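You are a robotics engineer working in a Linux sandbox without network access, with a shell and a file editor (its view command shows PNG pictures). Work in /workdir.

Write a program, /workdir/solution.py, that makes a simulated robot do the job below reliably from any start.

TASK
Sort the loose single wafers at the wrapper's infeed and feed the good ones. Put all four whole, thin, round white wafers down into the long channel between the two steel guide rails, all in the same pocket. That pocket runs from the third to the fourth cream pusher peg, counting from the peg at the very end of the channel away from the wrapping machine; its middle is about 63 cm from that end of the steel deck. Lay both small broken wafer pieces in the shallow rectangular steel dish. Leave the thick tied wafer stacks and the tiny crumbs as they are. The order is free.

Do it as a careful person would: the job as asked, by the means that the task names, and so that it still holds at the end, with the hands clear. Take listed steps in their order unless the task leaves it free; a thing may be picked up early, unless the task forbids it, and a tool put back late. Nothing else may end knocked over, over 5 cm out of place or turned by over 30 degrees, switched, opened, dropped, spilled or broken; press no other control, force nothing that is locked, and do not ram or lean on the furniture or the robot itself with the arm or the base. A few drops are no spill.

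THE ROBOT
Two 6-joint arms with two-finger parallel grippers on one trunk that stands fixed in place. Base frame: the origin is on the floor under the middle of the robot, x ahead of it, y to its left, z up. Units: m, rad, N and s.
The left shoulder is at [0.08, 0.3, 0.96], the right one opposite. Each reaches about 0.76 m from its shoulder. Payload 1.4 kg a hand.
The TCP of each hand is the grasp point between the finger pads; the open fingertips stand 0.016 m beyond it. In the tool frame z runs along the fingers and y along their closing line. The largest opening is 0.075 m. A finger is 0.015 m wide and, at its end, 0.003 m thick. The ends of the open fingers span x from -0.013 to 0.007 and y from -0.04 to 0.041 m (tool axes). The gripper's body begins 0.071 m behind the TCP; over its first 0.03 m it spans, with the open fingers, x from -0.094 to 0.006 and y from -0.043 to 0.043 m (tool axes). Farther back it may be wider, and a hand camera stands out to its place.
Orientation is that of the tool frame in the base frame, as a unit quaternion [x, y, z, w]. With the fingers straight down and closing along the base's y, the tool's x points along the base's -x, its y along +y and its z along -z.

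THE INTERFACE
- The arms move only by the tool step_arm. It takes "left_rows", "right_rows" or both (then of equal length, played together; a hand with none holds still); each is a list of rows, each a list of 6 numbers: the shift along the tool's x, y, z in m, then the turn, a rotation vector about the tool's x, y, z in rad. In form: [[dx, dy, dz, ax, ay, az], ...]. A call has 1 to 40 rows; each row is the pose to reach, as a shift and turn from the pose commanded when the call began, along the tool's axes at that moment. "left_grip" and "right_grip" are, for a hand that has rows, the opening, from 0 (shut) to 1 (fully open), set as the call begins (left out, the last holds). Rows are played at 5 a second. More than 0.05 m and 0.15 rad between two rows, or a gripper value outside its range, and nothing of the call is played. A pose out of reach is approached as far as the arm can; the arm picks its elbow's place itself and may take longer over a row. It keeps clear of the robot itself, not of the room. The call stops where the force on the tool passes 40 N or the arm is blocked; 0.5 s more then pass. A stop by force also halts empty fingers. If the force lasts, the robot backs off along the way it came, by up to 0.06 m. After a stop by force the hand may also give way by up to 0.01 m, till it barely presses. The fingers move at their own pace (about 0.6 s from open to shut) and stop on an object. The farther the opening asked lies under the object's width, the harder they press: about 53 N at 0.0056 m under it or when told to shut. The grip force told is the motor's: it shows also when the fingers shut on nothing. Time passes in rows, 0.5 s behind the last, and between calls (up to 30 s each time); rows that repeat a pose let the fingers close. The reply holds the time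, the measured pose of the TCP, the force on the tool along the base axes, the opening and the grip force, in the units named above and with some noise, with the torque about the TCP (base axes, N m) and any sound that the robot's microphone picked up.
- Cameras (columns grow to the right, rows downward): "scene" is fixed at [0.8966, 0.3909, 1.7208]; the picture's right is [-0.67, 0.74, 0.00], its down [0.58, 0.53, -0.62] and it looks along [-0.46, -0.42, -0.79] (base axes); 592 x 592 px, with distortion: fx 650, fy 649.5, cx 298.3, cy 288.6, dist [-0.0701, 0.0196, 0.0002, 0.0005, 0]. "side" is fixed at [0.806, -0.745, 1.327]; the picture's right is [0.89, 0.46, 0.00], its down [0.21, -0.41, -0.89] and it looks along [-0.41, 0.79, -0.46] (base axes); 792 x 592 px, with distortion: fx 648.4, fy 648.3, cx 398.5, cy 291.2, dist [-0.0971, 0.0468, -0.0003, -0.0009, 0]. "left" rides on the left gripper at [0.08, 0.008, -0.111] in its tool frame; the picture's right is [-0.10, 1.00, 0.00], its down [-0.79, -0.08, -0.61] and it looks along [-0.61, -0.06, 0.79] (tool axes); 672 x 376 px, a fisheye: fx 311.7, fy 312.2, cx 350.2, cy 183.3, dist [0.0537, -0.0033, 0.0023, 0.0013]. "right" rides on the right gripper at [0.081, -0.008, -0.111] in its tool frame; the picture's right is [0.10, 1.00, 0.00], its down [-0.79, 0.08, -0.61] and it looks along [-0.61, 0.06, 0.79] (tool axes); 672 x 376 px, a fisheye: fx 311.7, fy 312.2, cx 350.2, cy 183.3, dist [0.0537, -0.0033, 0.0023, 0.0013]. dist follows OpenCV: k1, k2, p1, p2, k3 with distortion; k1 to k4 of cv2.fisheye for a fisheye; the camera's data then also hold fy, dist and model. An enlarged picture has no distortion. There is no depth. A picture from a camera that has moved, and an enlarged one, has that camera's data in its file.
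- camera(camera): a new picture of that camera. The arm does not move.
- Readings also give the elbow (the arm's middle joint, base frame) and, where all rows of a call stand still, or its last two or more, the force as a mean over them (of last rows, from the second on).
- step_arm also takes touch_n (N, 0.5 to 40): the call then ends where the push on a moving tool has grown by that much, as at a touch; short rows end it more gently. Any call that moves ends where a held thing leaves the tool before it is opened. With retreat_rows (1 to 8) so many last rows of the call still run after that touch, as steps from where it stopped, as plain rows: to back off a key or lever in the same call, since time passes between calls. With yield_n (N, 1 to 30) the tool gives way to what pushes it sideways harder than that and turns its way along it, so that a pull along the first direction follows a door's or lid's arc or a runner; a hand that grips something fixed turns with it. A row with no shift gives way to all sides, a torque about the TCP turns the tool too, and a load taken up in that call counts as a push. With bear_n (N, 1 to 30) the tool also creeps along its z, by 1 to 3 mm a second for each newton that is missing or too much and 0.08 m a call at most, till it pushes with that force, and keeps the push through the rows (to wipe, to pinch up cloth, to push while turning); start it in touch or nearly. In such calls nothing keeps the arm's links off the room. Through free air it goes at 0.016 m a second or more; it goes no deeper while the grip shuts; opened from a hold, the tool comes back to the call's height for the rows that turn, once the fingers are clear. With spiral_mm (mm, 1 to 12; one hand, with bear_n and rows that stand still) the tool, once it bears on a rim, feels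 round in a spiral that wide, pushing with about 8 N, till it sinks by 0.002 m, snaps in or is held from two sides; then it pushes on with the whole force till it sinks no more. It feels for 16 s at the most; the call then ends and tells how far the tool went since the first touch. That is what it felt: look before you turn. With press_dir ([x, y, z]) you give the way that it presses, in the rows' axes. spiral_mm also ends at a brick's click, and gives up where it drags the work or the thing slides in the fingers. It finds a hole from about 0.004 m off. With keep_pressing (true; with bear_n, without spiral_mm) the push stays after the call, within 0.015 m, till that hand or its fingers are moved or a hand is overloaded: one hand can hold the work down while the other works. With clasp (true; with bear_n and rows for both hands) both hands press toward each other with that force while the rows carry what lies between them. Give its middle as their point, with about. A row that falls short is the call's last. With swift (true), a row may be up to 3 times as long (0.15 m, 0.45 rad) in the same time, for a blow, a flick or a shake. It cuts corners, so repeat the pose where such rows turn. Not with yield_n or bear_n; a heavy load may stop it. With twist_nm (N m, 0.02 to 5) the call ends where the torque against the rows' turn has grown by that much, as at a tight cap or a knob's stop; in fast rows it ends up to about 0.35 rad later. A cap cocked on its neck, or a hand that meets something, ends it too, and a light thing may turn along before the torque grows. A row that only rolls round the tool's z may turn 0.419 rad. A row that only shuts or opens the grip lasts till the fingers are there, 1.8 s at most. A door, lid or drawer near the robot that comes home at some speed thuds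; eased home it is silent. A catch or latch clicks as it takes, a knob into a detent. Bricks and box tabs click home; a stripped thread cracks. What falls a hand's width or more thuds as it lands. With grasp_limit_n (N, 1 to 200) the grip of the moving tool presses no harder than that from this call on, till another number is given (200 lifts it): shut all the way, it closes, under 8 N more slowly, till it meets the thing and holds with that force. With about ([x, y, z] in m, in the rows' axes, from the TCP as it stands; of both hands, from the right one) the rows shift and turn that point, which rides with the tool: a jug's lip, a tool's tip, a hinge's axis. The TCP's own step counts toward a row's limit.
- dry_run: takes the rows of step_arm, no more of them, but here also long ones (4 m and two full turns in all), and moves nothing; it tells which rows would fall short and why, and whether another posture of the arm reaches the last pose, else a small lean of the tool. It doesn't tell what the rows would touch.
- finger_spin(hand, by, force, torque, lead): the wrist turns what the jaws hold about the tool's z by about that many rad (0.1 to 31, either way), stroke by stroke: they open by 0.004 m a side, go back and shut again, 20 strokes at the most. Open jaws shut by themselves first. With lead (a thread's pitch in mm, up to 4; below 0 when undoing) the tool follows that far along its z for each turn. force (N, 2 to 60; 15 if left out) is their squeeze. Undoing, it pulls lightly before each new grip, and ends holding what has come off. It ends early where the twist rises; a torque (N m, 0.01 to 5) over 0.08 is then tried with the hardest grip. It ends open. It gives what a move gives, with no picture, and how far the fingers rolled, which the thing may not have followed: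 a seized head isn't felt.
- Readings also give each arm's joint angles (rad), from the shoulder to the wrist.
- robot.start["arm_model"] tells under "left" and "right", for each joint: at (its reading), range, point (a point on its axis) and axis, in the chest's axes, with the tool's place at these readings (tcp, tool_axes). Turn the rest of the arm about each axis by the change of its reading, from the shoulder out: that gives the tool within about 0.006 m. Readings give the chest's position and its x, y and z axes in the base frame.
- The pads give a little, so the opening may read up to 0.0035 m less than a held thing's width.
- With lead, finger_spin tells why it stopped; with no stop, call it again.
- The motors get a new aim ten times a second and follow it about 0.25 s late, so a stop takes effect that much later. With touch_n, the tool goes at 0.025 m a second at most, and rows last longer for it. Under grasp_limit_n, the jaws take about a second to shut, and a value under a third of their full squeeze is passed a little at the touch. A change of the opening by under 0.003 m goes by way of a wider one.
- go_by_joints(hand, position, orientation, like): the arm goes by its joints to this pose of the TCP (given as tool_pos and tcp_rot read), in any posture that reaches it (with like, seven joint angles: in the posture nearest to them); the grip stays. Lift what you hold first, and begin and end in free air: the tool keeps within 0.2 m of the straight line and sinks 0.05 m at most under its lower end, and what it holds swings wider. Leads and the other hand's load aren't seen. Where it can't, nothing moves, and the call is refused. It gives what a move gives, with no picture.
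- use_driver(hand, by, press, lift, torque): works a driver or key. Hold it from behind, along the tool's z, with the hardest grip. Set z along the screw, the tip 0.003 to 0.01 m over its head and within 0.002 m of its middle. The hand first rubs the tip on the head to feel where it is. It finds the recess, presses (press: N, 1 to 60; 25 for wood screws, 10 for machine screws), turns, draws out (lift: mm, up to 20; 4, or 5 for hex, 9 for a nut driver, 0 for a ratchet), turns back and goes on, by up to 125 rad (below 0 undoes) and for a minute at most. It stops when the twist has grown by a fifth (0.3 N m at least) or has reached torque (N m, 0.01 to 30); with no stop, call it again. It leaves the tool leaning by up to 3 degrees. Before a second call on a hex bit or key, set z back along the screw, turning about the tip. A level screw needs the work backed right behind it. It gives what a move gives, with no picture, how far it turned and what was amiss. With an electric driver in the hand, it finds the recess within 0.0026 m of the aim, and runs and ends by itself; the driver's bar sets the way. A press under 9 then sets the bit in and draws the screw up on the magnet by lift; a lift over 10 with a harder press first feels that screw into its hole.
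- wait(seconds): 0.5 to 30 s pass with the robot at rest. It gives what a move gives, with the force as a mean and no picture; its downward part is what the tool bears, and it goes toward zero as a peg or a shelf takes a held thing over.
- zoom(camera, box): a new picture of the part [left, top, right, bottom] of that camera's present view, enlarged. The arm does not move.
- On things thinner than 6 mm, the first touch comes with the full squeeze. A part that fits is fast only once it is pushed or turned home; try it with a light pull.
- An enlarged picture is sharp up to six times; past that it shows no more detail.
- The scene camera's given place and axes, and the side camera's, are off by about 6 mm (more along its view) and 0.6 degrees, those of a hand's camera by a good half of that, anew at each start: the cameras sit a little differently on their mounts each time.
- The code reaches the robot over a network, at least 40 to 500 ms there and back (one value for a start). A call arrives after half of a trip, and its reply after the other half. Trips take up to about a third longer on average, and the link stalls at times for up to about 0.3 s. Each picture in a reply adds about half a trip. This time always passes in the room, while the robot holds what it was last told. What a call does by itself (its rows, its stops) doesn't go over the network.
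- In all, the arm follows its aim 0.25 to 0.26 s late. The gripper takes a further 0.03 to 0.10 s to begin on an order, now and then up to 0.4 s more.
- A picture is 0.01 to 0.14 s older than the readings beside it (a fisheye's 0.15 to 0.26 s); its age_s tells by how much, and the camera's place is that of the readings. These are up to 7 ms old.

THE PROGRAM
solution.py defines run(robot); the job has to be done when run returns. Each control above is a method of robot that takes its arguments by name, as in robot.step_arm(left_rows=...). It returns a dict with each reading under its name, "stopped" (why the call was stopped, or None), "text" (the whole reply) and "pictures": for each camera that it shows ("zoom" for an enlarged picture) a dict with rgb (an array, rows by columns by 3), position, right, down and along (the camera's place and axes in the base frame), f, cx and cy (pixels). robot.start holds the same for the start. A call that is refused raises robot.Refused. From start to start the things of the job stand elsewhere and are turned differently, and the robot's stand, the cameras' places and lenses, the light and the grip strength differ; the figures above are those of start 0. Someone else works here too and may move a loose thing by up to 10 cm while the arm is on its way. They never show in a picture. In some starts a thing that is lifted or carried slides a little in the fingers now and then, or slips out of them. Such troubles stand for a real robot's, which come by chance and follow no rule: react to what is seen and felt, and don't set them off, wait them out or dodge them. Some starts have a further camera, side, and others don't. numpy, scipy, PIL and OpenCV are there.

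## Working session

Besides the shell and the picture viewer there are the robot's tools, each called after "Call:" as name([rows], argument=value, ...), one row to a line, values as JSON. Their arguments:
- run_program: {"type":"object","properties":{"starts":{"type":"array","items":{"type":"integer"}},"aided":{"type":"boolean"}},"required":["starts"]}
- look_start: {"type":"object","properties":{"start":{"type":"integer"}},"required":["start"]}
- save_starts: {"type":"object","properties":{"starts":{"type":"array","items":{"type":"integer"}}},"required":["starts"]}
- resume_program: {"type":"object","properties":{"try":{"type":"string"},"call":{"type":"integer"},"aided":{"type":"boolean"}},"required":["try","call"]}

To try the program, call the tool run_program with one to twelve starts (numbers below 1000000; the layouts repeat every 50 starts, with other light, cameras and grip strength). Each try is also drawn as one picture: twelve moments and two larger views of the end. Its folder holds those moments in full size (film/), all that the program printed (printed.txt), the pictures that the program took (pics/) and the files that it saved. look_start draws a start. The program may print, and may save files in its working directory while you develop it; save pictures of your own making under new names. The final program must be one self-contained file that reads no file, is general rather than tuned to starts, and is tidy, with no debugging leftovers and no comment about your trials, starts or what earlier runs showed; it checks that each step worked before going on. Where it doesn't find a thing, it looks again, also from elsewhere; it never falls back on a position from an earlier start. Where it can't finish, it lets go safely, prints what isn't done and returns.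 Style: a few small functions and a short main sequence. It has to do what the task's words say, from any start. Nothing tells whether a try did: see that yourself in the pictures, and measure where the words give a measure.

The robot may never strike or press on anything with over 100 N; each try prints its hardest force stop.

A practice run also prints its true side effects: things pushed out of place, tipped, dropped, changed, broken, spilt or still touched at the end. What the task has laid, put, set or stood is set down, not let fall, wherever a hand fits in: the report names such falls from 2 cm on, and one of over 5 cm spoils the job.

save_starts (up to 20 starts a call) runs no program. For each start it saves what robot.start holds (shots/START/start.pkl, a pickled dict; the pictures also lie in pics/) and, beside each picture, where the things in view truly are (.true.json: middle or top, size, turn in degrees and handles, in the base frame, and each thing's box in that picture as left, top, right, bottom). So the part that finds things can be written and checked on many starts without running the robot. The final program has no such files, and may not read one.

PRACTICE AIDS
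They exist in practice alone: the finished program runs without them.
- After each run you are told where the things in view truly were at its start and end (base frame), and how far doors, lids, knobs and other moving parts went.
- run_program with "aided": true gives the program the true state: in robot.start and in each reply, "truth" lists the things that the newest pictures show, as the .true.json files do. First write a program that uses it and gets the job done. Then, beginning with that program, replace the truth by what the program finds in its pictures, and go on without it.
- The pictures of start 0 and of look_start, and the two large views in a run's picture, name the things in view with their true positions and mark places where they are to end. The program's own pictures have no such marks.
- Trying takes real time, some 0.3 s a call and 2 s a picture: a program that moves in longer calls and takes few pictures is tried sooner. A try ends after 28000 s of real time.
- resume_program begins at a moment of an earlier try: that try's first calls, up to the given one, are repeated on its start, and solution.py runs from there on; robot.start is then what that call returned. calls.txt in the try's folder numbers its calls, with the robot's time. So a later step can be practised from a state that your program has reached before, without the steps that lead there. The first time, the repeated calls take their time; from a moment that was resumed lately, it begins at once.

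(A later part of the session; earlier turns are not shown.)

```bash
cd /workdir; cat src/p7*.py
```

```text
# ---------------------------------------------------------------- keeping track

class Unfinished(Exception):
    """Something that the job needs cannot be found."""


class Table:
    """What is known of the infeed: the pocket, the dish, and the loose wafers, which also serve as landmarks."""

    def __init__(self, front):
        self.pocket, self.dish, self.wafers = None, None, []
        self.low, self.high = (front + 0.03, -0.6), (front + 0.26, 0.65)

    def forget(self, place):
        self.wafers = [wafer for wafer in self.wafers if length(wafer - place) > 0.04]

    def from_dish(self, place):
        """How far outside the dish's rim a place lies."""
        if self.dish is None:
            return np.inf
        middle, yaw = self.dish
        return np.max(np.abs((place - middle) @ turn(yaw * UP))[:2] - DISH_HALF)

    def on_deck(self, place):
        """Whether a place lies on the open deck, short of the dish, whose glare can pass for a wafer."""
        return self.dish is None or (self.from_dish(place) > 0 and place[1] < self.dish[0][1])

    def room(self, place, own):
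        """How far a place on the deck is from the dish, the rail and the wafers, but for the one to be picked."""
        wafers = [length((place - wafer)[:2]) - RADIUS for wafer in self.wafers if length(wafer - own) > 0.02]
        return min(self.from_dish(place) - 0.008, self.pocket[0] - RAIL_OUTER - 0.015 - place[0], *wafers)


def look(arm, table):
    """Takes a picture, corrects the arm by the wafers in it and notes where they lie. Returns it and them."""
    view, change = arm.picture(), min(abs(arm.twist - arm.learnt_twist), 1)
    arm.doubt = LATER_DOUBT + change * (FIRST_DOUBT - LATER_DOUBT)
    for lost in (True, False, False) if change > 0.5 else (False, False):
        wafers = [wafer for wafer in find_wafers(view, table.low, table.high, DECK + THICKNESS) if table.on_deck(wafer[0])]
        known = [(index, place) for index, wafer in enumerate(wafers) for place in table.wafers
                 if not lost and length(place - wafer[0]) < 0.04]
        middles, _ = fit_error(arm, view, wafers, known)
    for middle in middles:
        if all(length(middle - place) > 0.005 for place in table.wafers):
            table.forget(middle)
            table.wafers.append(middle)
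    if len(middles) > 1:
        arm.learnt_twist = arm.twist
    arm.prior = arm.error
    return view, middles


def rise_to(arm, x, y, z=1.06, tilt=20):
    """Takes the hand to a place high over the deck's front edge, from where its camera overlooks the deck."""
    arm.yaw, arm.tilt = 0.0, np.radians(tilt)
    arm.move(np.array([x, y, z]))


def park(arm):
    rise_to(arm, *arm.home[:2])


def find_pocket(arm):
    """Surveys the wafers and the row of pegs, from one place after another."""
    for y in (-0.22, -0.27, -0.17, -0.32, -0.12, -0.37):
        table = Table(arm.home[0])
        rise_to(arm, arm.home[0] + 0.02, y)
        _, wafers = look(arm, table)
        if not wafers:
            continue
        row = np.median(wafers, 0)[0]
        rise_to(arm, row - 0.13, y, 1.14, tilt=24)
        view, _ = look(arm, table)
        pegs = find_pegs(view, (row + 0.08, -0.9), (row + 0.32, 0.3))
        wafers = find_wafers(view, table.low, table.high, DECK + THICKNESS)
        if pegs is not None and len(wafers) > 1:
            arm.prior, arm.doubt = np.zeros(6), FIRST_DOUBT
            table.wafers, pegs = fit_error(arm, view, wafers, pegs=pegs[1:])
            arm.prior = arm.error
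            x, y, _ = pegs.mean(0)
            table.pocket = np.array([x, y + PEG_PITCH / 2, DECK])
            table.low, table.high = (x - DECK_FRONT - 0.02, -0.6), (x - RAIL_OUTER, 0.65)
            return table
    raise Unfinished("the pocket was not found")


def overlook(arm, table, offset):
    """Looks at the deck from above, so far along it from the pocket."""
    rise_to(arm, table.pocket[0] - 0.335, table.pocket[1] + offset)
    return look(arm, table)


# ---------------------------------------------------------------- picking and setting down

def hover(arm, table, place, yaw):
    """Looks at a place on the deck from close by."""
    arm.yaw, arm.tilt = yaw, np.radians(25)
    arm.move(place - 0.035 * heading(arm.yaw) + 0.045 * UP)
    return look(arm, table)


def plan_grip(arm, table, outline, through, least):
    """Yaw, tilt, place and width of a grip with room for the fingertips, on a line through a wafer's middle or a
    piece's apex. It has to meet the outline at its outermost points: on slanting edges a thin thing squirts out."""
    middle, plans = outline.mean(0), []
    for swing in np.radians(range(-56, 57, 4)):
        yaw = arm.easy_yaw(middle) + swing
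        along, across, _ = ((outline - through) @ turn(yaw * UP)).T
        width, chord = np.ptp(across), np.ptp(across[np.abs(along) < 0.0012])
        place = through + turn(yaw * UP) @ [-0.001, across.min() + width / 2, 0]
        tilt = arm.least_tilt(place + 0.015 * UP, yaw, least)
        reach = min(width + 0.02, OPEN) / 2 + 0.003
        corners = [place + turn(yaw * UP) @ [x, y, 0] for x in (-0.015, 0.005) for y in (-reach, reach)]
        room = min(table.room(corner, middle) for corner in corners)
        grip = 2 * (width - chord) + 70 * along.mean() ** 2
        ease = 0.003 * abs(swing) + 0.015 * (tilt - least) + 2 * max(0.006 - room, 0)
        plans.append((grip + ease, yaw, tilt, place, width))
    _, yaw, tilt, place, width = min(plans, key=lambda plan: plan[0])
    if tilt > np.radians(52):
        raise Missed("it is out of reach")
    return yaw, tilt, place, width


def rehearse(arm, table, yaw, tilt, place):
    """Learns the arm's error for a grip, from a look at the wafers with the wrist turned just as far."""
    twist = yaw - arm.bearing(place)
    if table.wafers and abs(twist - arm.learnt_twist) > 0.15:
        beside = max(wafer[1] for wafer in table.wafers) + 0.05 - 0.07 * twist
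        stand = np.array([table.pocket[0] - 0.36, max(beside, -0.04), 1.0])
        arm.yaw, arm.tilt = arm.bearing(stand) + twist, tilt
        arm.move(stand)
        look(arm, table)


def pick(arm, outline, yaw, tilt, place, width):
    """Grips a thin thing with the fingertips down on the deck, and lifts it. A whole wafer leaves the open fingers
    no room to come down beside it, so they come down short of it and glide in."""
    arm.yaw, arm.tilt = yaw, min(arm.least_tilt(place + 0.015 * UP, yaw, tilt), tilt + 0.15)
    start = place - (0.022 if width > 0.06 else 0) * heading(yaw)
    if width < 0.06:
        arm.move(start + 0.045 * UP)
        arm.grip(width + 0.02)
    arm.move(start + 0.012 * UP, 0.004, 0.008)
    if not arm.feel(start - THICKNESS * UP, -UP):
        raise Missed("the fingertips did not find the deck")
    for _ in range(5):
        seen = follow(arm.picture(), outline, arm.tip[2] - TIP_ROUNDING + THICKNESS)
        if seen is None:
            raise Missed("it is no longer there")
        place, outline = at_height(place + seen[0] - outline[0], arm.tip[2]), seen
        if length((place - arm.tip) @ turn(yaw * UP) / [0.0015, 0.003, 1]) < 1:
            break
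        arm.glide(place)
    note("pinch", place)
    arm.hold(width)
    arm.move(arm.tip + 0.02 * UP, pace=0.008)
    note("lift")


def set_down(arm, spot, clear):
    """Carries the load at a clear height to a spot on the deck or in the dish, and lets go once it rests there."""
    arm.move(at_height(arm.tip, clear), pace=0.015)
    arm.yaw = arm.easy_yaw(spot)
    arm.move(at_height(spot, clear), pace=0.025)
    note("overdish")
    arm.move(spot + 0.014 * UP, 0.004, 0.01)
    arm.feel(spot, -UP)
    note("set")
    arm.withdraw()


# ---------------------------------------------------------------- the broken pieces

def loose_pieces(view, table):
    """The pieces in a picture that lie on the deck, outside the dish."""
    pieces = find_pieces(view, table.low, table.high, DECK + THICKNESS)
    return [(middle, outline) for middle, outline in pieces
            if table.on_deck(middle) and all(length(middle - wafer) > RADIUS for wafer in table.wafers)]


def seek_piece(arm, table, expected):
    """Finds the dish and a piece outside it. While one is expected, it looks from one place after another."""
    table.dish, x, y = None, *table.pocket[:2]
    for offset in (0.32, 0.24, 0.4, 0.16, 0.05):
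        view, _ = overlook(arm, table, offset)
        if table.dish is None:
            table.dish = find_dish(view, (x - 0.28, y + 0.1), (x - 0.15, y + 0.6))
            table.wafers = [wafer for wafer in table.wafers if table.on_deck(wafer)]
        pieces = loose_pieces(view, table) if table.dish else []
        if pieces:
            return max((middle for middle, _ in pieces), key=lambda middle: middle[1])
        if table.dish and not expected:
            break
    return None


def bin_piece(arm, table, place, side):
    view, _ = hover(arm, table, place, arm.easy_yaw(place))
    outline = next((outline for middle, outline in loose_pieces(view, table) if length(middle - place) < 0.025), None)
    if outline is None:
        raise Missed("it is no longer there")
    plan = plan_grip(arm, table, outline, find_apex(outline), np.radians(18))
    rehearse(arm, table, *plan[:3])
    pick(arm, outline, *plan)
    middle, yaw = table.dish
    set_down(arm, at_height(middle, DISH_FLOOR) + side * 0.035 * heading(yaw + np.pi / 2), DISH_RIM + 0.04)


def clear_pieces(arm, table):
    """Lays the broken pieces in the dish. Returns how many are left over."""
    left = PIECES
    overlook(arm, table, 0.16)
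    for _ in range(PIECES + RETRIES):
        place = seek_piece(arm, table, left > 0)
        if place is None:
            break
        try:
            bin_piece(arm, table, place, (-1) ** left)
            left -= 1
        except Missed as miss:
            print(f"A piece was missed: {miss}.")
            arm.withdraw()
    park(arm)
    return max(left, place is not None)


# ---------------------------------------------------------------- the whole wafers

def plan_release(arm, pocket):
    """The pose in which the arm gets the fingertips deepest into the pocket, past the near rail's edge and with
    the camera clear of the deck. They stay short of the middle, so that a slanting wafer falls flat without
    catching the far rail. Returns the fingertips' place, the yaw and the tilt."""
    plans = [(np.inf, pocket + UP, 0, 0)]
    yaws, tilts = np.radians(range(-24, 25, 3)), np.radians(range(55, 72))
    for short, aside, yaw, tilt in itertools.product((0.008, 0.014, 0.02), (0, 0.025, 0.045), yaws, tilts):
        edge = RAIL_TOP - (RAIL_INNER - short - 0.039 * abs(np.sin(yaw))) / np.cos(yaw) / np.tan(tilt)
        camera = DECK + 0.026 + 0.076 * np.sin(tilt) - 0.142 * np.cos(tilt)
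        tip = at_height(pocket + [-short, aside * np.sign(arm.shoulder[1]), 0], max(edge, camera))
        if arm.reaches(tip, facing(yaw, tilt)):
            plans.append((tip[2] + 0.005 * abs(yaw) + 0.05 * aside + 0.3 * short, tip, yaw, tilt))
    return min(plans, key=lambda plan: plan[0])[1:]


def feel_rail(arm, pocket):
    """The arm's error when it leans into the pocket, from light touches on the near rail's top and outer face."""
    tip, arm.yaw, _ = plan_release(arm, pocket)
    arm.tilt, arm.error = np.radians(55), arm.error * [1, 0, 1, 1, 1, 1]
    for y in tip[1] + np.array([0, 0.03, -0.03]):
        top = np.array([pocket[0] - 0.07, y, RAIL_TOP + TIP_ROUNDING])
        face = np.array([pocket[0] - RAIL_OUTER - 0.013 * np.cos(arm.tilt) * np.cos(arm.yaw), y, 0.906])
        arm.move(top + 0.05 * UP)
        arm.grip(0)
        arm.move(top + 0.03 * UP, 0.005, 0.02)
        if not arm.feel(top, -UP, 0.025):
            continue
        arm.error[2] += top[2] - arm.tip[2]
        for place in (top + 0.03 * UP, face + [-0.04, 0, 0.04]):
            arm.move(place)
        arm.move(face - [0.033, 0, 0], 0.005, 0.02)
        felt, miss = arm.feel(face, heading(0), 0.025), face[0] - arm.tip[0]
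        arm.move(face + [-0.04, 0, 0.04])
        if felt:
            arm.grip(OPEN)
            return arm.error + [miss, 0, 0, 0, 0, 0]
    raise Unfinished("the guide rail was not felt")


def pick_wafer(arm, table, place, least):
    _, seen = hover(arm, table, place, plan_grip(arm, table, place + RIM, place, least)[0])
    table.forget(place)
    seen = [middle for middle in seen if length(middle - place) < 0.02]
    if not seen:
        raise Missed("it is no longer there")
    pick(arm, seen[0] + RIM, *plan_grip(arm, table, seen[0] + RIM, seen[0], least))


def hand_over(helper, arm, table, place, spot):
    """Has the other arm lay a wafer on a spot where the arm that feeds the pocket can pick it."""
    park(arm)
    try:
        pick_wafer(helper, table, place, helper.least_tilt(spot, helper.easy_yaw(spot), np.radians(25)))
        set_down(helper, spot, DECK + 0.025)
    except Missed:
        helper.withdraw()
    overlook(helper, table, -table.pocket[1])
    park(helper)


def lay_wafer(arm, pocket, tip, yaw, tilt):
    """Takes the wafer over the rail and down the middle of the channel, its near edge first: aslant it has room to
    spare. Below the rail's top it is drawn back toward the rail, and let go when the hand can sink no further."""
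    over = np.array([pocket[0] + 0.003, tip[1], RAIL_TOP + 0.03])
    before = over - [RAIL_OUTER + RADIUS + 0.025, 0, 0]
    arm.yaw = yaw
    arm.move(at_height(before, DECK + 0.025), pace=0.025)
    arm.tilt = tilt
    arm.move(before, pace=0.025)
    note("held")
    arm.move(over, 0.005, 0.025)
    note("over")
    arm.move(at_height(over, max(RAIL_TOP + 0.005, tip[2] + 0.02)), 0.004, 0.01)
    arm.move(tip + 0.008 * UP, 0.003, 0.005)
    if not arm.feel(tip, -UP):   # its edge rests on something: a firmer push turns it in the fingers
        arm.feel(tip, -UP, force=3 * TOUCH_FORCE)
    note("down")
    arm.withdraw()
    arm.move(before)
    note("away")


def lies_flat(robot, place):
    """Whether the scene camera shows a wafer lying level in the channel near a place."""
    scene = View(robot.start["pictures"]["scene"])
    around = np.clip(scene.pixels(place + 2.5 * RIM), 0, np.array(scene.grey.shape[::-1]) - 1)
    zoom = robot.zoom(camera="scene", box=[*around.min(0).tolist(), *around.max(0).tolist()])
    note("flat", None, roundness(View(zoom["pictures"]["zoom"]), place))
    return roundness(View(zoom["pictures"]["zoom"]), place) > 0.72


def nudge(arm, pocket, y):
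    """Slides the fingertips over the near rail's top, to push off a wafer that leans on its edge."""
    top = np.array([pocket[0] - 0.075, y, RAIL_TOP])
    arm.move(top + 0.03 * UP)
    arm.grip(0.02)
    arm.move(top + 0.015 * UP, 0.004, 0.008)
    if arm.feel(top, -UP):
        arm.glide(np.array([pocket[0] - 0.028, y, arm.tip[2]]))
    arm.withdraw()
    arm.move(top + [-0.1, 0, 0.03])


def seek_wafers(arms, table, expected):
    """Looks over the deck for wafers; while one is expected, from one place after another."""
    for arm in arms:
        for y in (0.05, 0.3, 0.17)[:2 + expected]:
            if not table.wafers and (expected or arm is arms[0] or arm.side == "right"):
                overlook(arm, table, y * np.sign(arm.shoulder[1]) - table.pocket[1])
        park(arm)


def feed_wafers(arms, table):
    """Lays the whole wafers in the pocket, one on another. Returns how many are not known to lie flat in it."""
    arm, helper = sorted(arms, key=lambda arm: plan_release(arm, table.pocket)[0][2] + 0.002 * (arm.side == "left"))
    overlook(arm, table, 0.1 * np.sign(arm.shoulder[1]) - table.pocket[1])
    pocket = table.pocket
    arm.error = leaning = feel_rail(arm, pocket)
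    tip, yaw, tilt = plan_release(arm, pocket)
    slant = np.arccos((RAIL_INNER - 0.002 - pocket[0] + tip[0]) / RADIUS)   # at which a wafer just clears the rail
    note("plan", None, tip, yaw, tilt, arm, pocket)
    laid, stack = 0, np.array([pocket[0], tip[1], DECK])
    between = np.array([pocket[0] - 0.215, 0.02 * np.sign(arm.shoulder[1]), DECK])
    for _ in range(2 * WAFERS + RETRIES):
        arm.error = arm.prior
        if not table.wafers:
            seek_wafers((arm, helper), table, laid < WAFERS)
        if not table.wafers:
            break
        place = min(table.wafers, key=lambda place: abs(place[1] - tip[1]))
        if arm.least_tilt(place, arm.easy_yaw(place), 0) > np.radians(40) and length(place - between) > 0.04:
            hand_over(helper, arm, table, place, between)
            continue
        try:
            pick_wafer(arm, table, place, max(tilt - slant, np.radians(22)))
            arm.error = leaning
            lay_wafer(arm, pocket, tip, yaw, tilt)
        except Missed as miss:
            print(f"A wafer was missed: {miss}.")
            arm.withdraw()
            if arm.tip[0] < pocket[0] - RAIL_INNER:
                continue
            arm.move(arm.tip - [0.17, 0, 0])
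        laid += 1
        if not lies_flat(arm.robot, stack + laid * THICKNESS * UP):
            nudge(arm, pocket, tip[1])
    park(arm)
    return max(WAFERS - laid, len(table.wafers), not lies_flat(arm.robot, stack + laid * THICKNESS * UP))


def let_go(arm):
    """Sets down whatever the hand holds, and takes the hand clear."""
    if arm.load:
        arm.load = 0.0
        arm.feel(at_height(arm.tip, DECK), -UP)
    arm.withdraw()
    park(arm)


def run(robot):
    right, left = arms = Arm(robot, "right"), Arm(robot, "left")
    pieces, wafers = PIECES, WAFERS
    try:
        park(right)
        park(left)
        table = find_pocket(right)
        park(right)
        pieces = clear_pieces(left, table)
        wafers = feed_wafers(arms, table)
    except (Unfinished, robot.Refused) as trouble:
        print(f"Stopping: {trouble}.")
        for arm in arms:
            let_go(arm)
    if pieces:
        print(f"Not done: {pieces:d} of the broken pieces may not be in the dish.")
    if wafers:
        print(f"Not done: {wafers:d} of the whole wafers may not lie in the pocket.")
    if not pieces and not wafers:
        print("Done: the whole wafers lie in the pocket and the broken pieces in the dish.")
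```

```bash
cd /workdir; cat runs/036_start76/out.txt | cut -c1-260 | head -90; cat dbg.py; cat pz.py
```

```text
TRUTH b[542.0 31.0 882.0] t0 b[552.0 98.0 882.0] t0 s[555.0 -40.0 882.0] t0 s[555.0 -130.0 882.0] t0 s[555.0 -220.0 882.0] t0 s[555.0 -310.0 882.0] t0 [('wafer dish', [0.555, 0.28, 0.883], 90.0), ('tail feed pocket', [0.75, -0.073, 0.88], 90.0)]
1 r move<rise_to by[-6 0 193] [387.0 -303.9 1054.6] y-0 t20 r0.0 w75.0 F[-2 0 -3]   
2 l move<rise_to by[-6 0 192] [392.1 298.7 1057.7] y-0 t19 r-0.1 w75.5 F[2 0 0]   
3 r move<rise_to by[19 84 5] [406.8 -219.8 1065.2] y1 t20 r0.1 w75.0 F[-4 -1 -3]   
  5 LOOK r find_pocket<find_pocket err[0.0 -0.0 7.8] [ 1.9 -3.5 -0.7] mount[0.6 -0.6 0.0] seen [569.6 -58.5] [562.8 -147.7] [555.3 -237.0] [548.1 -326.5] (5.3s)
6 r move<rise_to by[18 0 67] [428.7 -219.0 1139.8] y-0 t36 r-0.0 w75.0 F[-5 -2 -5]   
  8 LOOK r find_pocket<find_pocket err[-0.4 -2.3 7.7] [ 2.5 -3.5 -0.8] mount[1.2 -0.3 -0.9] seen [569.7 -58.2] (4.2s)
9 r move<rise_to by[-18 -49 -79] [404.1 -271.2 1063.6] y-0 t20 r-0.4 w75.0 F[0 1 2]   
 11 LOOK r find_pocket<find_pocket err[-0.4 -2.3 8.3] [ 2.3 -3.5 -0.8] mount[0.6 -0.3 -0.3] seen [574.0 -60.4] [551.3 -328.7] [566.4 -149.3] (4.4s)
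12 r move<rise_to by[28 1 75] [436.0 -269.0 1133.3] y0 t35 r0.7 w75.0 F[-2 0 -3]   
 14 LOOK r find_pocket<find_pocket err[-1.6 -5.5 10.1] [ 3.1 -3.5 -1.2] mount[0.6 -0.3 -0.3] seen [574.4 -60.1] [566.2 -149.1] (4.6s)
POCKET [751.3 -73.0 880.0] wafers [555.2 -40.6] [554.9 -130.4] err [0.0 -0.0 10.9] [ 0.1 -3.  -5.5]
15 r move<rise_to by[-46 -36 -76] [388.9 -302.7 1060.3] y0 t20 r-0.3 w75.0 F[3 0 3]   
16 l move<rise_to by[23 -212 2] [417.7 86.8 1064.9] y-0 t25 r-0.6 w75.5 F[-5 4 -5]   
 18 LOOK l overlook err[2.2 4.6 -5.7] [-3.7  2.2  0.1] mount[3.3 -2.1 -2.4] seen [554.6 -308.0] [554.5 -219.0] [555.0 -130.3] [555.0 -40.8] (5.0s)
19 l move<rise_to by[-2 155 1] [417.0 245.6 1054.4] y1 t19 r0.8 w75.5 F[4 -1 2]   
 21 LOOK l overlook<seek_piece err[1.6 -1.7 -4.7] [-2.1  3.5 -0.6] mount[3.0 -2.1 -2.4] seen [555.1 -129.9] [554.3 -308.1] [554.4 -219.0] [555.3 -40.6] (4.5s)
22 l move<hover by[101 -135 -126] [514.2 106.7 937.6] y-11 t25 r-0.2 w75.5 F[-5 2 -2]   
23 l move<hover by[5 -3 -9] [518.3 104.2 927.4] y-11 t25 r-0.1 w75.5 F[-6 3 -1] b[33.7 -6.2 -45.4] t0  
 25 LOOK l hover<bin_piece err[2.0 2.9 -6.9] [-2.6  3.8 -0.6] mount[3.0 -2.4 -3.0] seen [555.1 -130.6] [554.4 -218.4] [555.0 -42.0] (5.1s)
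26 l move<rehearse by[-132 -151 74] [392.8 -42.9 999.4] y22 t41 r-0.1 w75.5 F[-3 6 -4]   
 28 LOOK l rehearse<bin_piece err[8.9 8.9 -4.8] [-3.9 -0.4  2.3] mount[3.0 -2.4 -3.0] seen [554.7 -219.3] [554.6 -308.5] [554.9 -40.3] [554.8 -130.1] (4.2s)
29 l move<pick by[151 126 -73] [551.2 93.6 932.1] y44 t49 r-0.3 w75.5 F[-6 5 -3] b[0.8 4.4 -50.1] t0  
30 l grip<pick by[0 0 0] [552.3 92.6 932.4] y45 t49 r-0.4 w50.6 F[1 -2 1] b[-0.3 5.4 -50.4] t0  
31 l move<pick by[1 2 -36] [552.4 94.0 896.3] y45 t42 r-0.0 w50.6 F[0 -2 2] b[-0.4 4.0 -14.3] t0  
32 l feel<pick by[0 0 0] [552.9 94.2 881.6] y45 t42 r-0.0 w50.7 F[6 -5 4] b[-0.9 3.8 0.4] t0  
33 l feel<pick by[0 0 0] [553.1 94.2 881.6] y45 t42 r0.1 w50.7 F[6 -6 6] b[-1.1 3.8 0.4] t0  
36 l glide<pick by[0 0 5] [552.1 94.8 882.6] y45 t41 r0.1 w50.6 F[0 0 0] b[-0.1 3.2 -0.6] t0  
37 l glide<pick by[2 0 1] [554.9 94.5 883.4] y45 t41 r-0.2 w50.6 F[-7 4 -2] b[-2.9 3.5 -1.4] t0  
38 l feel<glide by[0 0 0] [556.2 93.7 881.5] y45 t41 r-0.6 w50.7 F[4 -4 6] b[-4.2 4.3 0.5] t0  
AIM [0.9 1.8 0.0]
NOTE pinch b[-4.1 4.2 0.5] t0 tip [556.1 93.8 881.5] w50.7
WIDTH 31.2
41 l grip<hold by[0 0 0] [552.8 96.6 880.5] y45 t42 r0.6 w22.1 F[-7 4 2] b[21.2 26.4 1.5] t0  
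PRINT A piece was missed: the fingers did not get it.
42 l grip<withdraw by[0 0 0] [556.0 93.4 881.2] y45 t42 r-0.6 w31.8 F[-5 3 2] b[18.0 29.6 0.8] t0  
43 l move<withdraw by[-3 -4 71] [555.9 97.2 932.3] y45 t58 r1.9 w31.8 F[-1 1 -2] b[18.1 25.8 -50.3] t0  
44 l move<withdraw by[-1 -4 22] [557.6 94.0 955.1] y45 t60 r-0.3 w31.8 F[5 -4 1]   
45 l grip<withdraw by[0 0 0] [556.7 93.7 955.6] y45 t60 r-0.2 w74.8 F[1 0 0]   
46 l move<rise_to by[-132 161 108] [414.7 244.2 1065.2] y0 t21 r-0.1 w74.8 F[-1 0 -2]   
 48 LOOK l overlook<seek_piece err[2.2 -1.3 -4.8] [-2.2  3.3 -0.6] mount[3.0 -2.4 -3.0] seen [554.3 -308.2] [555.2 -130.1] [554.3 -218.9] [555.5 -40.6] (4.0s)
49 l move<hover by[133 -107 -136] [540.1 129.1 934.1] y-9 t25 r-0.7 w74.8 F[-6 4 -3]   
 51 LOOK l hover<bin_piece err[1.7 2.0 -6.7] [-2.4  3.6 -0.7] mount[3.0 -2.4 -3.0] seen [555.0 -130.6] [554.3 -218.4] [555.4 -41.8] (4.5s)
52 l move<rehearse by[-154 -175 66] [390.5 -39.6 995.3] y19 t46 r0.1 w74.8 F[-2 5 -3]   
 54 LOOK l rehearse<bin_piece err[9.5 8.1 -4.8] [-3.7 -0.2  2.6] mount[3.0 -2.4 -3.0] seen [554.7 -308.3] [554.8 -130.3] [554.6 -219.2] [554.9 -40.4] (4.6s)
55 l move<pick by[178 148 -69] [574.8 117.7 933.9] y46 t53 r-0.3 w74.8 F[-6 6 -2] b[-0.8 5.3 -51.9] t0  
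56 l grip<pick by[0 0 0] [574.4 118.4 931.6] y47 t53 r0.1 w51.6 F[-4 3 -1] b[-0.4 4.6 -49.6] t0  
57 l move<pick by[3 2 -35] [577.3 119.1 898.4] y46 t47 r-0.1 w51.6 F[0 -1 1] b[-3.3 3.9 -16.4] t0  
58 l feel<pick by[0 0 0] [578.0 118.7 881.6] y46 t47 r-0.0 w51.6 F[4 -5 4] b[-4.0 4.3 0.4] t0  
59 l feel<pick by[0 0 0] [577.9 118.8 881.6] y46 t47 r-0.1 w51.6 F[4 -4 5] b[-3.9 4.2 0.4] t0  
62 l glide<pick by[0 0 5] [576.9 119.5 881.8] y47 t46 r0.3 w51.6 F[3 -3 3] b[-2.9 3.5 0.2] t0  
63 l glide<pick by[0 0 2] [576.9 119.4 881.7] y46 t46 r0.1 w51.6 F[0 -2 2] b[-2.9 3.6 0.3] t0  
64 l glide<pick by[0 0 2] [576.9 119.6 881.8] y46 t46 r0.2 w51.6 F[-2 0 1] b[-2.9 3.4 0.2] t0  
65 l glide<pick by[0 0 2] [576.7 119.7 882.4] y46 t46 r-0.1 w51.6 F[5 -5 2] b[-2.7 3.3 -0.4] t0  
66 l glide<pick by[2 0 1] [577.3 120.0 885.6] y46 t46 r-0.2 w51.6 F[-5 3 -2] b[-3.3 3.0 -3.6] t0  
67 l glide<pick by[0 0 -2] [578.3 120.5 885.6] y47 t46 r-0.3 w51.6 F[-5 3 0] b[-4.3 2.5 -3.6] t0  
68 l feel<glide by[0 0 0] [580.7 118.9 882.2] y46 t46 r-1.0 w51.6 F[4 -5 6] b[-6.7 4.1 -0.2] t0  
71 l glide<pick by[0 0 5] [580.3 119.1 881.9] y46 t46 r-0.1 w51.6 F[-7 4 0] b[-6.3 3.9 0.1] t0  
72 l glide<pick by[0 0 2] [579.2 119.7 881.6] y46 t46 r0.2 w51.6 F[-8 4 0] b[-5.2 3.3 0.4] t0  
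73 l glide<pick by[0 0 2] [578.8 119.9 882.0] y46 t46 r0.4 w51.6 F[-6 4 -1] b[-4.8 3.1 -0.0] t0  
74 l glide<pick by[0 0 2] [579.6 119.6 882.1] y46 t46 r0.3 w51.6 F[5 -4 2] b[-5.6 3.4 -0.1] t0  
75 l glide<pick by[0 0 2] [579.4 120.0 882.1] y46 t46 r0.1 w51.6 F[5 -5 3] b[-5.4 3.0 -0.1] t0  
76 l glide<pick by[0 0 2] [579.5 120.4 882.6] y46 t46 r0.2 w51.6 F[1 -1 -1] b[-5.5 2.6 -0.6] t0  
77 l glide<pick by[0 0 1] [580.1 120.6 883.0] y46 t46 r-0.1 w51.6 F[11 -8 2] b[-6.1 2.4 -1.0] t0  
78 l glide<pick by[-2 -2 1] [579.3 119.3 883.1] y46 t46 r-0.1 w51.6 F[7 -4 0] b[-5.3 3.7 -1.1] t0  
79 l glide<pick by[-1 -1 1] [578.1 118.5 883.0] y46 t46 r0.0 w51.5 F[9 -5 2] b[-4.1 4.5 -1.0] t0  
80 l feel<glide by[0 0 0] [578.2 119.4 882.4] y46 t47 r-0.1 w51.6 F[9 -6 3] b[-4.2 3.6 -0.4] t0  
AIM [-1.2 -0.5 0.0]
NOTE pinch b[-4.2 3.6 -0.4] t0 tip [578.2 119.4 882.4] w51.6
WIDTH 31.3
83 l grip<hold by[0 0 0] [575.7 121.7 881.5] y46 t47 r0.5 w21.9 F[0 1 0] b[14.3 22.3 0.5] t0  
PRINT A piece was missed: the fingers did not get it.
84 l grip<withdraw by[0 0 0] [577.1 120.4 881.9] y47 t47 r0.1 w32.0 F[-1 0 1] b[12.9 23.6 0.1] t0  
85 l move<withdraw by[-2 -2 71] [574.6 120.2 941.5] y47 t57 r0.9 w32.0 F[0 0 -2]   
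86 l move<withdraw by[2 0 13] [577.3 120.0 954.6] y46 t59 r-0.2 w32.0 F[-1 2 -2]   
87 l grip<withdraw by[0 0 0] [578.6 119.3 959.6] y46 t59 r-0.6 w74.9 F[-2 2 0]   
88 l move<rise_to by[-154 135 104] [416.9 247.6 1060.8] y0 t20 r0.3 w74.9 F[0 0 -1]   
 90 LOOK l overlook<seek_piece err[2.9 -1.9 -5.2] [-2.2  3.5 -0.6] mount[3.0 -2.4 -3.0] seen [555.2 -130.0] [554.2 -308.2] [554.4 -218.8] [555.5 -40.8] (4.4s)
91 l move<hover by[145 -92 -131] [552.1 144.4 935.3] y-8 t26 r-0.4 w74.9 F[-6 2 -2]   
 93 LOOK l hover<bin_piece err[1.8 1.3 -6.8] [-2.2  3.6 -0.6] mount[3.0 -2.4 -3.0] seen [555.1 -130.6] [555.5 -41.8] [554.1 -218.4] (3.4s)
94 l move<rehearse by[-166 -190 64] [388.9 -39.0 996.9] y18 t49 r0.2 w74.9 F[-1 6 -3]   
 96 LOOK l rehearse<bin_piece err[9.5 7.3 -4.7] [-3.6 -0.1  2.7] mount[3.0 -2.4 -3.0] seen [554.7 -308.2] [554.6 -219.2] [554.7 -130.4] [554.9 -40.5] (4.5s)
97 l move<pick by[201 171 -71] [597.5 142.3 929.4] y48 t55 r0.1 w74.9 F[-8 6 -1] b[-7.5 1.7 -47.4] t0  
98 l grip<pick by[0 0 0] [599.0 141.9 927.1] y48 t55 r-0.1 w50.8 F[2 -2 1] b[-9.0 2.1 -45.1] t0  
99 l move<pick by[-1 2 -30] [596.1 144.7 902.3] y48 t50 r0.1 w50.8 F[-6 4 -1] b[-6.1 -0.7 -20.3] t0  
100 l move<pick by[1 -2 -6] [599.3 142.4 900.1] y48 t50 r-0.5 w50.8 F[1 -1 2] b[-9.3 1.6 -18.1] t0  
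101 l move<pick by[-2 0 -4] [596.8 142.8 894.9] y48 t49 r0.1 w50.8 F[2 0 2] b[-6.8 1.2 -12.9] t0  
102 l feel<pick by[0 0 0] [596.8 142.6 881.8] y48 t50 r0.3 w50.8 F[6 -5 4] b[-6.8 1.4 0.2] t0  
103 l feel<pick by[0 0 0] [596.9 142.6 881.7] y48 t50 r0.4 w50.9 F[6 -6 5] b[-6.9 1.4 0.3] t0  
106 l glide<pick by[0 0 5] [596.7 142.8 882.0] y48 t50 r0.4 w50.8 F[3 -3 2] b[-6.7 1.2 0.0] t0  


# ======== practice wrapper
import pickle, sys, traceback, builtins, time
OFFSETS = [0, 0, 0, 0]
_OUT = open("out.txt", "w"); _LOG = []; _S = {}
def P(*a): builtins.print(*a, file=_OUT, flush=True)
def _ang(R):
    a = Rotation.from_matrix(R @ np.diag([-1., 1, -1])).as_euler("ZXY", degrees=True); return "y%.0f t%.0f r%.1f" % (a[0], -a[2], a[1])
def print(*a): P("PRINT", *a); builtins.print(*a)
def _mm(v): return "[" + " ".join("%.1f" % (1e3 * x) for x in v) + "]"
def _where():
    f = sys._getframe(2); out = []
    while f and f.f_code.co_name != "run":
        out.append("%s" % f.f_code.co_name); last = f; f = f.f_back
    return "<".join([o for o in out if o not in ("steer", "_s", "feed_wafers", "clear_pieces", "picture", "call")][:2])
def _truth(T, near=None, rel=0):
    out = []
    for t in T or []:
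        if t["name"] in ("single sago wafer", "broken wafer"):
            c = np.array(t["centre"])
            if near is None or length(c - near) < 0.06: out.append("%s%s t%s" % (t["name"][0], _mm(c - rel if near is None else c - near), t.get("tilt")))
    return " ".join(out)
class _Proxy:
    def __init__(s, robot): s._r = robot; s.start = robot.start; s.Refused = robot.Refused; s.n = 0
    def __getattr__(s, name):
        def call(**kw):
            r = getattr(s._r, name)(**kw); s.n += 1; _S["last"] = r; _S["n"] = s.n
            if name in ("camera", "zoom"):
                a = _S.get("arms", {}).get(kw["camera"])
                e = dict(tag="%d" % s.n, where=_where(), cam=kw["camera"], pic=list(r["pictures"].values())[0], truth=r.get("truth"))
                if a: e.update(p=a.read_tcp, R=a.read_tool, error=a.error.copy(), mount=a.mount.copy(), w=a.opening)
                _LOG.append(e)
            return r
        return call
_init = Arm.__init__
def _i(self, robot, side): _init(self, robot, side); _S.setdefault("arms", {})[side] = self
Arm.__init__ = _i
_step = Arm.step
_hold = Arm.hold
def _h(self, width): P("WIDTH %.1f" % (1e3 * width)); _hold(self, width)
Arm.hold = _h
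def _s(self, shift, *a, **k):
    try: _step(self, shift, *a, **k)
    finally: _after(self, shift)
def _after(self, shift):
    r = _S["last"]; _S["arm"] = self
    extra = [l[:70] for l in r["text"].split("\n") if any(w in l for w in ("sound", "hear", "reach", "thud"))]
    for t in r.get("truth") or []:
        if t["name"] == "steel wafer dish":
            c = np.array(t["centre"])
            if length(c - _S.setdefault("dish", c)) > 0.0015: extra.append("DISH" + _mm(c - _S["dish"])); _S["dish"] = c
    P("%d %s %s by%s %s %s w%.1f F%s %s %s %s" % (_S["n"], self.side[0], _where(), "[%d %d %d]" % tuple(np.round(1e3 * shift)), _mm(self.tip), _ang(self.tool), 1e3 * self.opening,
      str(np.round(r[self.side + "_wrist_force"]).astype(int).tolist()).replace(",", ""), _truth(r.get("truth"), self.tip), "STOP " + r["stopped"] if r["stopped"] else "", extra or ""))
Arm.step = _s
_look = look
def look(arm, table, *a, **k):
    t = time.time(); out = _look(arm, table, *a, **k)
    P("%3d LOOK %s %s err%s %s mount%s seen %s (%.1fs)" % (_S["n"], arm.side[0], _where(), _mm(arm.error[:3]), np.degrees(arm.error[3:]).round(1), _mm(arm.mount), " ".join(_mm(m[:2]) for m in out[1]), time.time() - t))
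    return out
_fp = find_pocket
def find_pocket(arm):
    t = _fp(arm); P("POCKET", _mm(t.pocket), "wafers", " ".join(_mm(m[:2]) for m in t.wafers), "err", _mm(arm.error[:3]), np.degrees(arm.error[3:]).round(1)); return t
def note(tag, place=None, *more):
    if tag == "plan": P("PLAN", more[3].side, _mm(more[0] - at_height(more[4], DECK)), np.degrees(more[1:3]).round()); return
    if tag == "flat": P("FLAT %.2f" % more[0]); _LOG[-1]["tag"] += "away"; return
    if place is not None: P('AIM', _mm((place - _S['arm'].tip) @ turn(_S['arm'].yaw * UP)))
    if tag == "held" and HELD: _S["arm"].picture(); _LOG[-1]["tag"] += tag
    if tag in _S.get("shots", ()):
        a = _S["arm"]; v = View(_S["robot"].start["pictures"]["scene"]); u = v.pixels(_S["pocket"] if tag == "away" else a.tip)
        _S["robot"].zoom(camera="scene", box=[float(np.clip(x, 0, 591)) for x in (u[0] - 70, u[1] - 70, u[0] + 70, u[1] + 70)]); _LOG[-1]["tag"] += tag
    P("NOTE", tag, _truth(_S["last"].get("truth"), _S["arm"].tip) if tag not in ("over", "down", "open", "away") else _truth([t for t in _S["last"].get("truth") or [] if "centre" in t and t["centre"][0] > _S["pocket"][0] - .12], None, _S["pocket"]), "tip", _mm(_S["arm"].tip), "w%.1f" % (1e3 * _S["arm"].opening))
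_fc = feel_rail
def feel_rail(arm, pocket):
    e = arm.error.copy(); x = _fc(arm, pocket); P("CHANNEL pk%s e%s>%s p%.1f" % (_mm((pocket - _S["pocket"])[:2]), _mm(e[[0, 2]]), _mm(x[[0, 2]]), np.degrees(x[4]))); return x
_run = run
def run(robot):
    _S["robot"] = p = _Proxy(robot); _S["shots"] = SHOTS
    T = robot.start.get("truth") or []
    P("TRUTH", _truth(T), [(t["name"], t.get("top"), t.get("yaw")) for t in T if t["name"] in ("tail feed pocket", "wafer dish")])
    _S["pocket"] = np.array(([t["top"] for t in T if t["name"] == "tail feed pocket"] or [[0, 0, 0]])[0])
    try: _run(p)
    except Exception: P(traceback.format_exc()); builtins.print(traceback.format_exc()[-600:])
    pickle.dump(dict(log=_LOG, start=robot.start), open("log.pkl", "wb"))
SHOTS = (); HELD = False
import sys,re,glob
for d in sorted(glob.glob(f'runs/{sys.argv[1]}_*')):
    L=open(d+'/out.txt').read().split('\n'); o=[]
    for i,l in enumerate(L):
        if l.startswith('NOTE pinch'):
            g=L[i+2]; k=i-2
            while not re.match(r'\d+ ',L[k]): k-=1
            j=k
            while 'move<pick' not in L[j]: j-=1
            z=lambda s:float(re.search(r'\] \[\S+ \S+ (\S+)\]',s).group(1))
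            w=float(re.search(r' w([\d.]+)',g).group(1)); W=float(L[i+1].split()[1]); bad=any(x.startswith('PRINT') and 'OK' not in x for x in L[i+3:i+5])
            if W<60 or bad or len(sys.argv)>2: o.append('%s%s n%d %s aim%s w%.0f%+.1f dz%.1f'%('MISS ' if bad else '',g.split()[0],k-j,re.search(r'y\S+ t\d+',g).group(0),L[i-1][4:].rsplit(' ',1)[0]+']',W,w-W,z(g)-z(L[k])))
    print(d[5:],' | '.join(o))
```

```bash
cd /workdir; cat src/p0*.py src/p4*.py src/p5*.py
```

```text
"""Sorts the loose wafers at the wrapper's infeed: whole ones into the pocket, broken ones into the dish."""
import itertools

import cv2
import numpy as np
from scipy import ndimage
from scipy.optimize import least_squares
from scipy.spatial.transform import Rotation

# Sizes of the machine and of the goods (m).
DECK = 0.88
RAIL_TOP = 0.925
RAIL_OUTER, RAIL_INNER = 0.111, 0.042   # the near rail's edges, from the middle of the channel
DECK_FRONT = 0.275                      # the deck's front edge, from the middle of the channel
PEG_TOP, PEG_PITCH = 0.914, 0.215
POCKET_FROM_END = 0.63
RADIUS, THICKNESS = 0.037, 0.004
DISH_HALF, DISH_RIM, DISH_FLOOR = np.array([0.073, 0.108]), 0.905, 0.883
WAFERS, PIECES, RETRIES = 4, 2, 8

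# The hand: its largest opening, the lower corner of its fingertips in the tool's axes, and its forces (N).
OPEN, TIP, TIP_ROUNDING = 0.075, np.array([0.007, 0.0, 0.016]), 0.001
OPEN_FORCE, WAFER_FORCE, PIECE_FORCE, TOUCH_FORCE = 40, 22, 12, 2
# How far an arm's error (m, rad) may lie from zero at first, and later from what it was at the last look.
FIRST_DOUBT = np.array([0.008] * 3 + [0.06] * 3)
LATER_DOUBT = np.array([0.003, 0.003, 0.004] + [0.012] * 3)

UP = np.array([0.0, 0.0, 1.0])
RIM = RADIUS * np.array([[np.cos(angle), np.sin(angle), 0] for angle in np.radians(np.arange(0, 360, 0.5))])
SPOKES = RIM[::15] / RADIUS


def turn(vector):
    return Rotation.from_rotvec(vector).as_matrix()


def length(vector):
    return np.linalg.norm(vector, axis=-1)


def find_pieces(view, low, high, z):
    """Broken pieces: plain white convex patches of a fitting size with a sharp edge all round, best first."""
    step = 0.0007
    points = grid(low, high, z, step)
    grey = view.sample(points) * view.sees(points)
    found = []
    for level in np.arange(90, 250, 8):
        for contour in cv2.findContours((grey > level).astype(np.uint8), cv2.RETR_LIST, cv2.CHAIN_APPROX_NONE)[0]:
            area = cv2.contourArea(contour)
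            if not 0.0006 < area * step ** 2 < 0.0014 or area < 0.88 * cv2.contourArea(cv2.convexHull(contour)):
                continue
            outline = points[contour[:, 0, 1], contour[:, 0, 0]]
            middle = outline.mean(0)
            sharp, rough = crispness(view, outline, middle)
            if sharp > 0.2 and rough < 0.05 and length(outline - middle).max() < 0.04:
                found.append((sharp, middle, outline))
    found.sort(key=lambda piece: -piece[0])
    return [piece[1:] for i, piece in enumerate(found) if all(length(piece[1] - other[1]) > 0.018 for other in found[:i])]


def find_apex(outline):
    """Where a piece's two straight edges meet: the corner from which the most of its outline is equally far."""
    spans = length(outline[:, None] - outline)
    corner = outline[(spans > spans.max(1, keepdims=True) - 0.005).sum(1).argmax()]
    return outline[np.argsort(outline @ (corner - outline.mean(0)))[-3:]].mean(0)


def find_dish(view, low, high):
    """Middle and yaw of the dish, the rectangle whose sides best follow bright lines in the picture, or None."""
    step, best, least = 0.002, None, 0.45
    for yaw in np.radians(np.arange(-30, 31, 2)):
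        middle = np.append(np.add(low, high) / 2, 0)
        reach = np.subtract(high, low) / 2 + 0.13
        points = middle + grid(-reach, reach, DISH_RIM, step) @ turn(yaw * UP).T
        light = np.log(view.sample(points).clip(0) + 20)
        rows, columns = np.round(DISH_HALF / step).astype(int)
        sides = []
        for axis, (away, along) in enumerate(((rows, columns), (columns, rows))):
            line = light - np.maximum(np.roll(light, 2, axis), np.roll(light, -2, axis))
            line = ndimage.maximum_filter1d(np.tanh(line / 0.15), 3, axis) * view.sees(points)
            line = ndimage.uniform_filter1d(line, 2 * along - 14, 1 - axis)
            sides += [np.roll(line, away, axis), np.roll(line, -away, axis)]
        score = np.sort(sides, 0)[:3].mean(0) * np.all((points[..., :2] > low) & (points[..., :2] < high), -1)
        if score.max() > least:
            best, least = (points.reshape(-1, 3)[score.argmax()], yaw), score.max()
    return best


def follow(view, outline, z):
    """A known outline at the height z, shifted to where it best lies on bright-to-dark edges, or None."""
    outline = outline * [1, 1, 0] + z * UP
    points = outline[::len(outline) // 48]
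    inward = np.cross(UP, np.roll(points, 1, 0) - np.roll(points, -1, 0))
    inward *= np.sign(np.sum(inward * (points.mean(0) - points))) / length(inward)[:, None]
    near = np.sum(inward * (points - view.origin), 1) > 0.04   # here the lower edge shows as well
    points, inward = np.concatenate([points, points[near] - THICKNESS * UP]), np.concatenate([inward, inward[near]])
    shifts = grid((-0.014, -0.014), (0.014, 0.014), 0, 0.0005).reshape(-1, 1, 3)
    inner, outer = (view.sample(points + shifts + side * 0.001 * inward) for side in (1, -1))
    score = np.tanh((inner - outer) / 25).mean(1)
    return outline + shifts[score.argmax()] if score.max() > 0.35 else None


def roundness(view, place):
    """The largest share of a level wafer's rim, of as much as the rails leave in view, that shows near a place."""
    sight = (view.origin - place) * (RAIL_TOP - place[2]) / (view.origin[2] - place[2])
    spokes = SPOKES[np.abs(RADIUS * SPOKES[:, 0] + sight[0]) < RAIL_INNER]
    middles = grid(place[:2] - 0.035, place[:2] + 0.035, place[2], 0.001).reshape(-1, 1, 3)
    inner, outer = (view.sample(middles + (RADIUS + side * 0.0015) * spokes) for side in (-1, 1))
    return np.mean(inner - outer > 0.12 * (inner + 10), 1).max()


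def lenient(misfit, usual):
    """Shrinks a group of misfits that is far over the usual size, so that one bad sighting pulls little."""
    size = np.mean((misfit / usual) ** 2) + 1e-9
    return misfit * np.sqrt(np.log1p(size) / size)


def fit_error(arm, view, wafers, known=(), pegs=()):
    """Adjusts the arm's error until the wafers' rims are level circles of the right size at their known places
    and the pegs stand a pitch apart along y. Returns the corrected wafers and pegs."""
    trust = [1 if not known or index in dict(known) else 0.05 for index in range(len(wafers))]
    rims = [(view.rays(rim), 2 * noise / share, middle[2]) for (middle, rim, noise), share in zip(wafers, trust)]
    tops = view.rays(np.reshape(pegs, (-1, 3)))

    def misfit(values):
        error, middles = values[:6], values[6:].reshape(-1, 2)
        view.correct(error, arm.mount)
        terms = [(error - arm.prior) / arm.doubt]
        for (rays, noise, z), middle in zip(rims, middles):
            terms.append(lenient((length(view.land(rays, z)[:, :2] - middle) - RADIUS) / noise, 0.5))
        for index, place in known:
            terms.append(lenient((middles[index] - place[:2]) / 0.0012, 1.4))
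        if len(tops):
            row = view.land(tops, PEG_TOP)[:, :2] - np.outer(range(len(tops)), [0, PEG_PITCH])
            terms.append((row - row.mean(0)).ravel() / 0.001)
        return np.concatenate(terms)

    values = least_squares(misfit, np.concatenate([arm.error] + [wafer[0][:2] for wafer in wafers]), x_scale=0.01).x
    arm.error = values[:6]
    view.correct(arm.error, arm.mount)
    middles = [np.append(middle, rim[2]) for middle, rim in zip(values[6:].reshape(-1, 2), rims)]
    return middles, view.land(tops, PEG_TOP)
```

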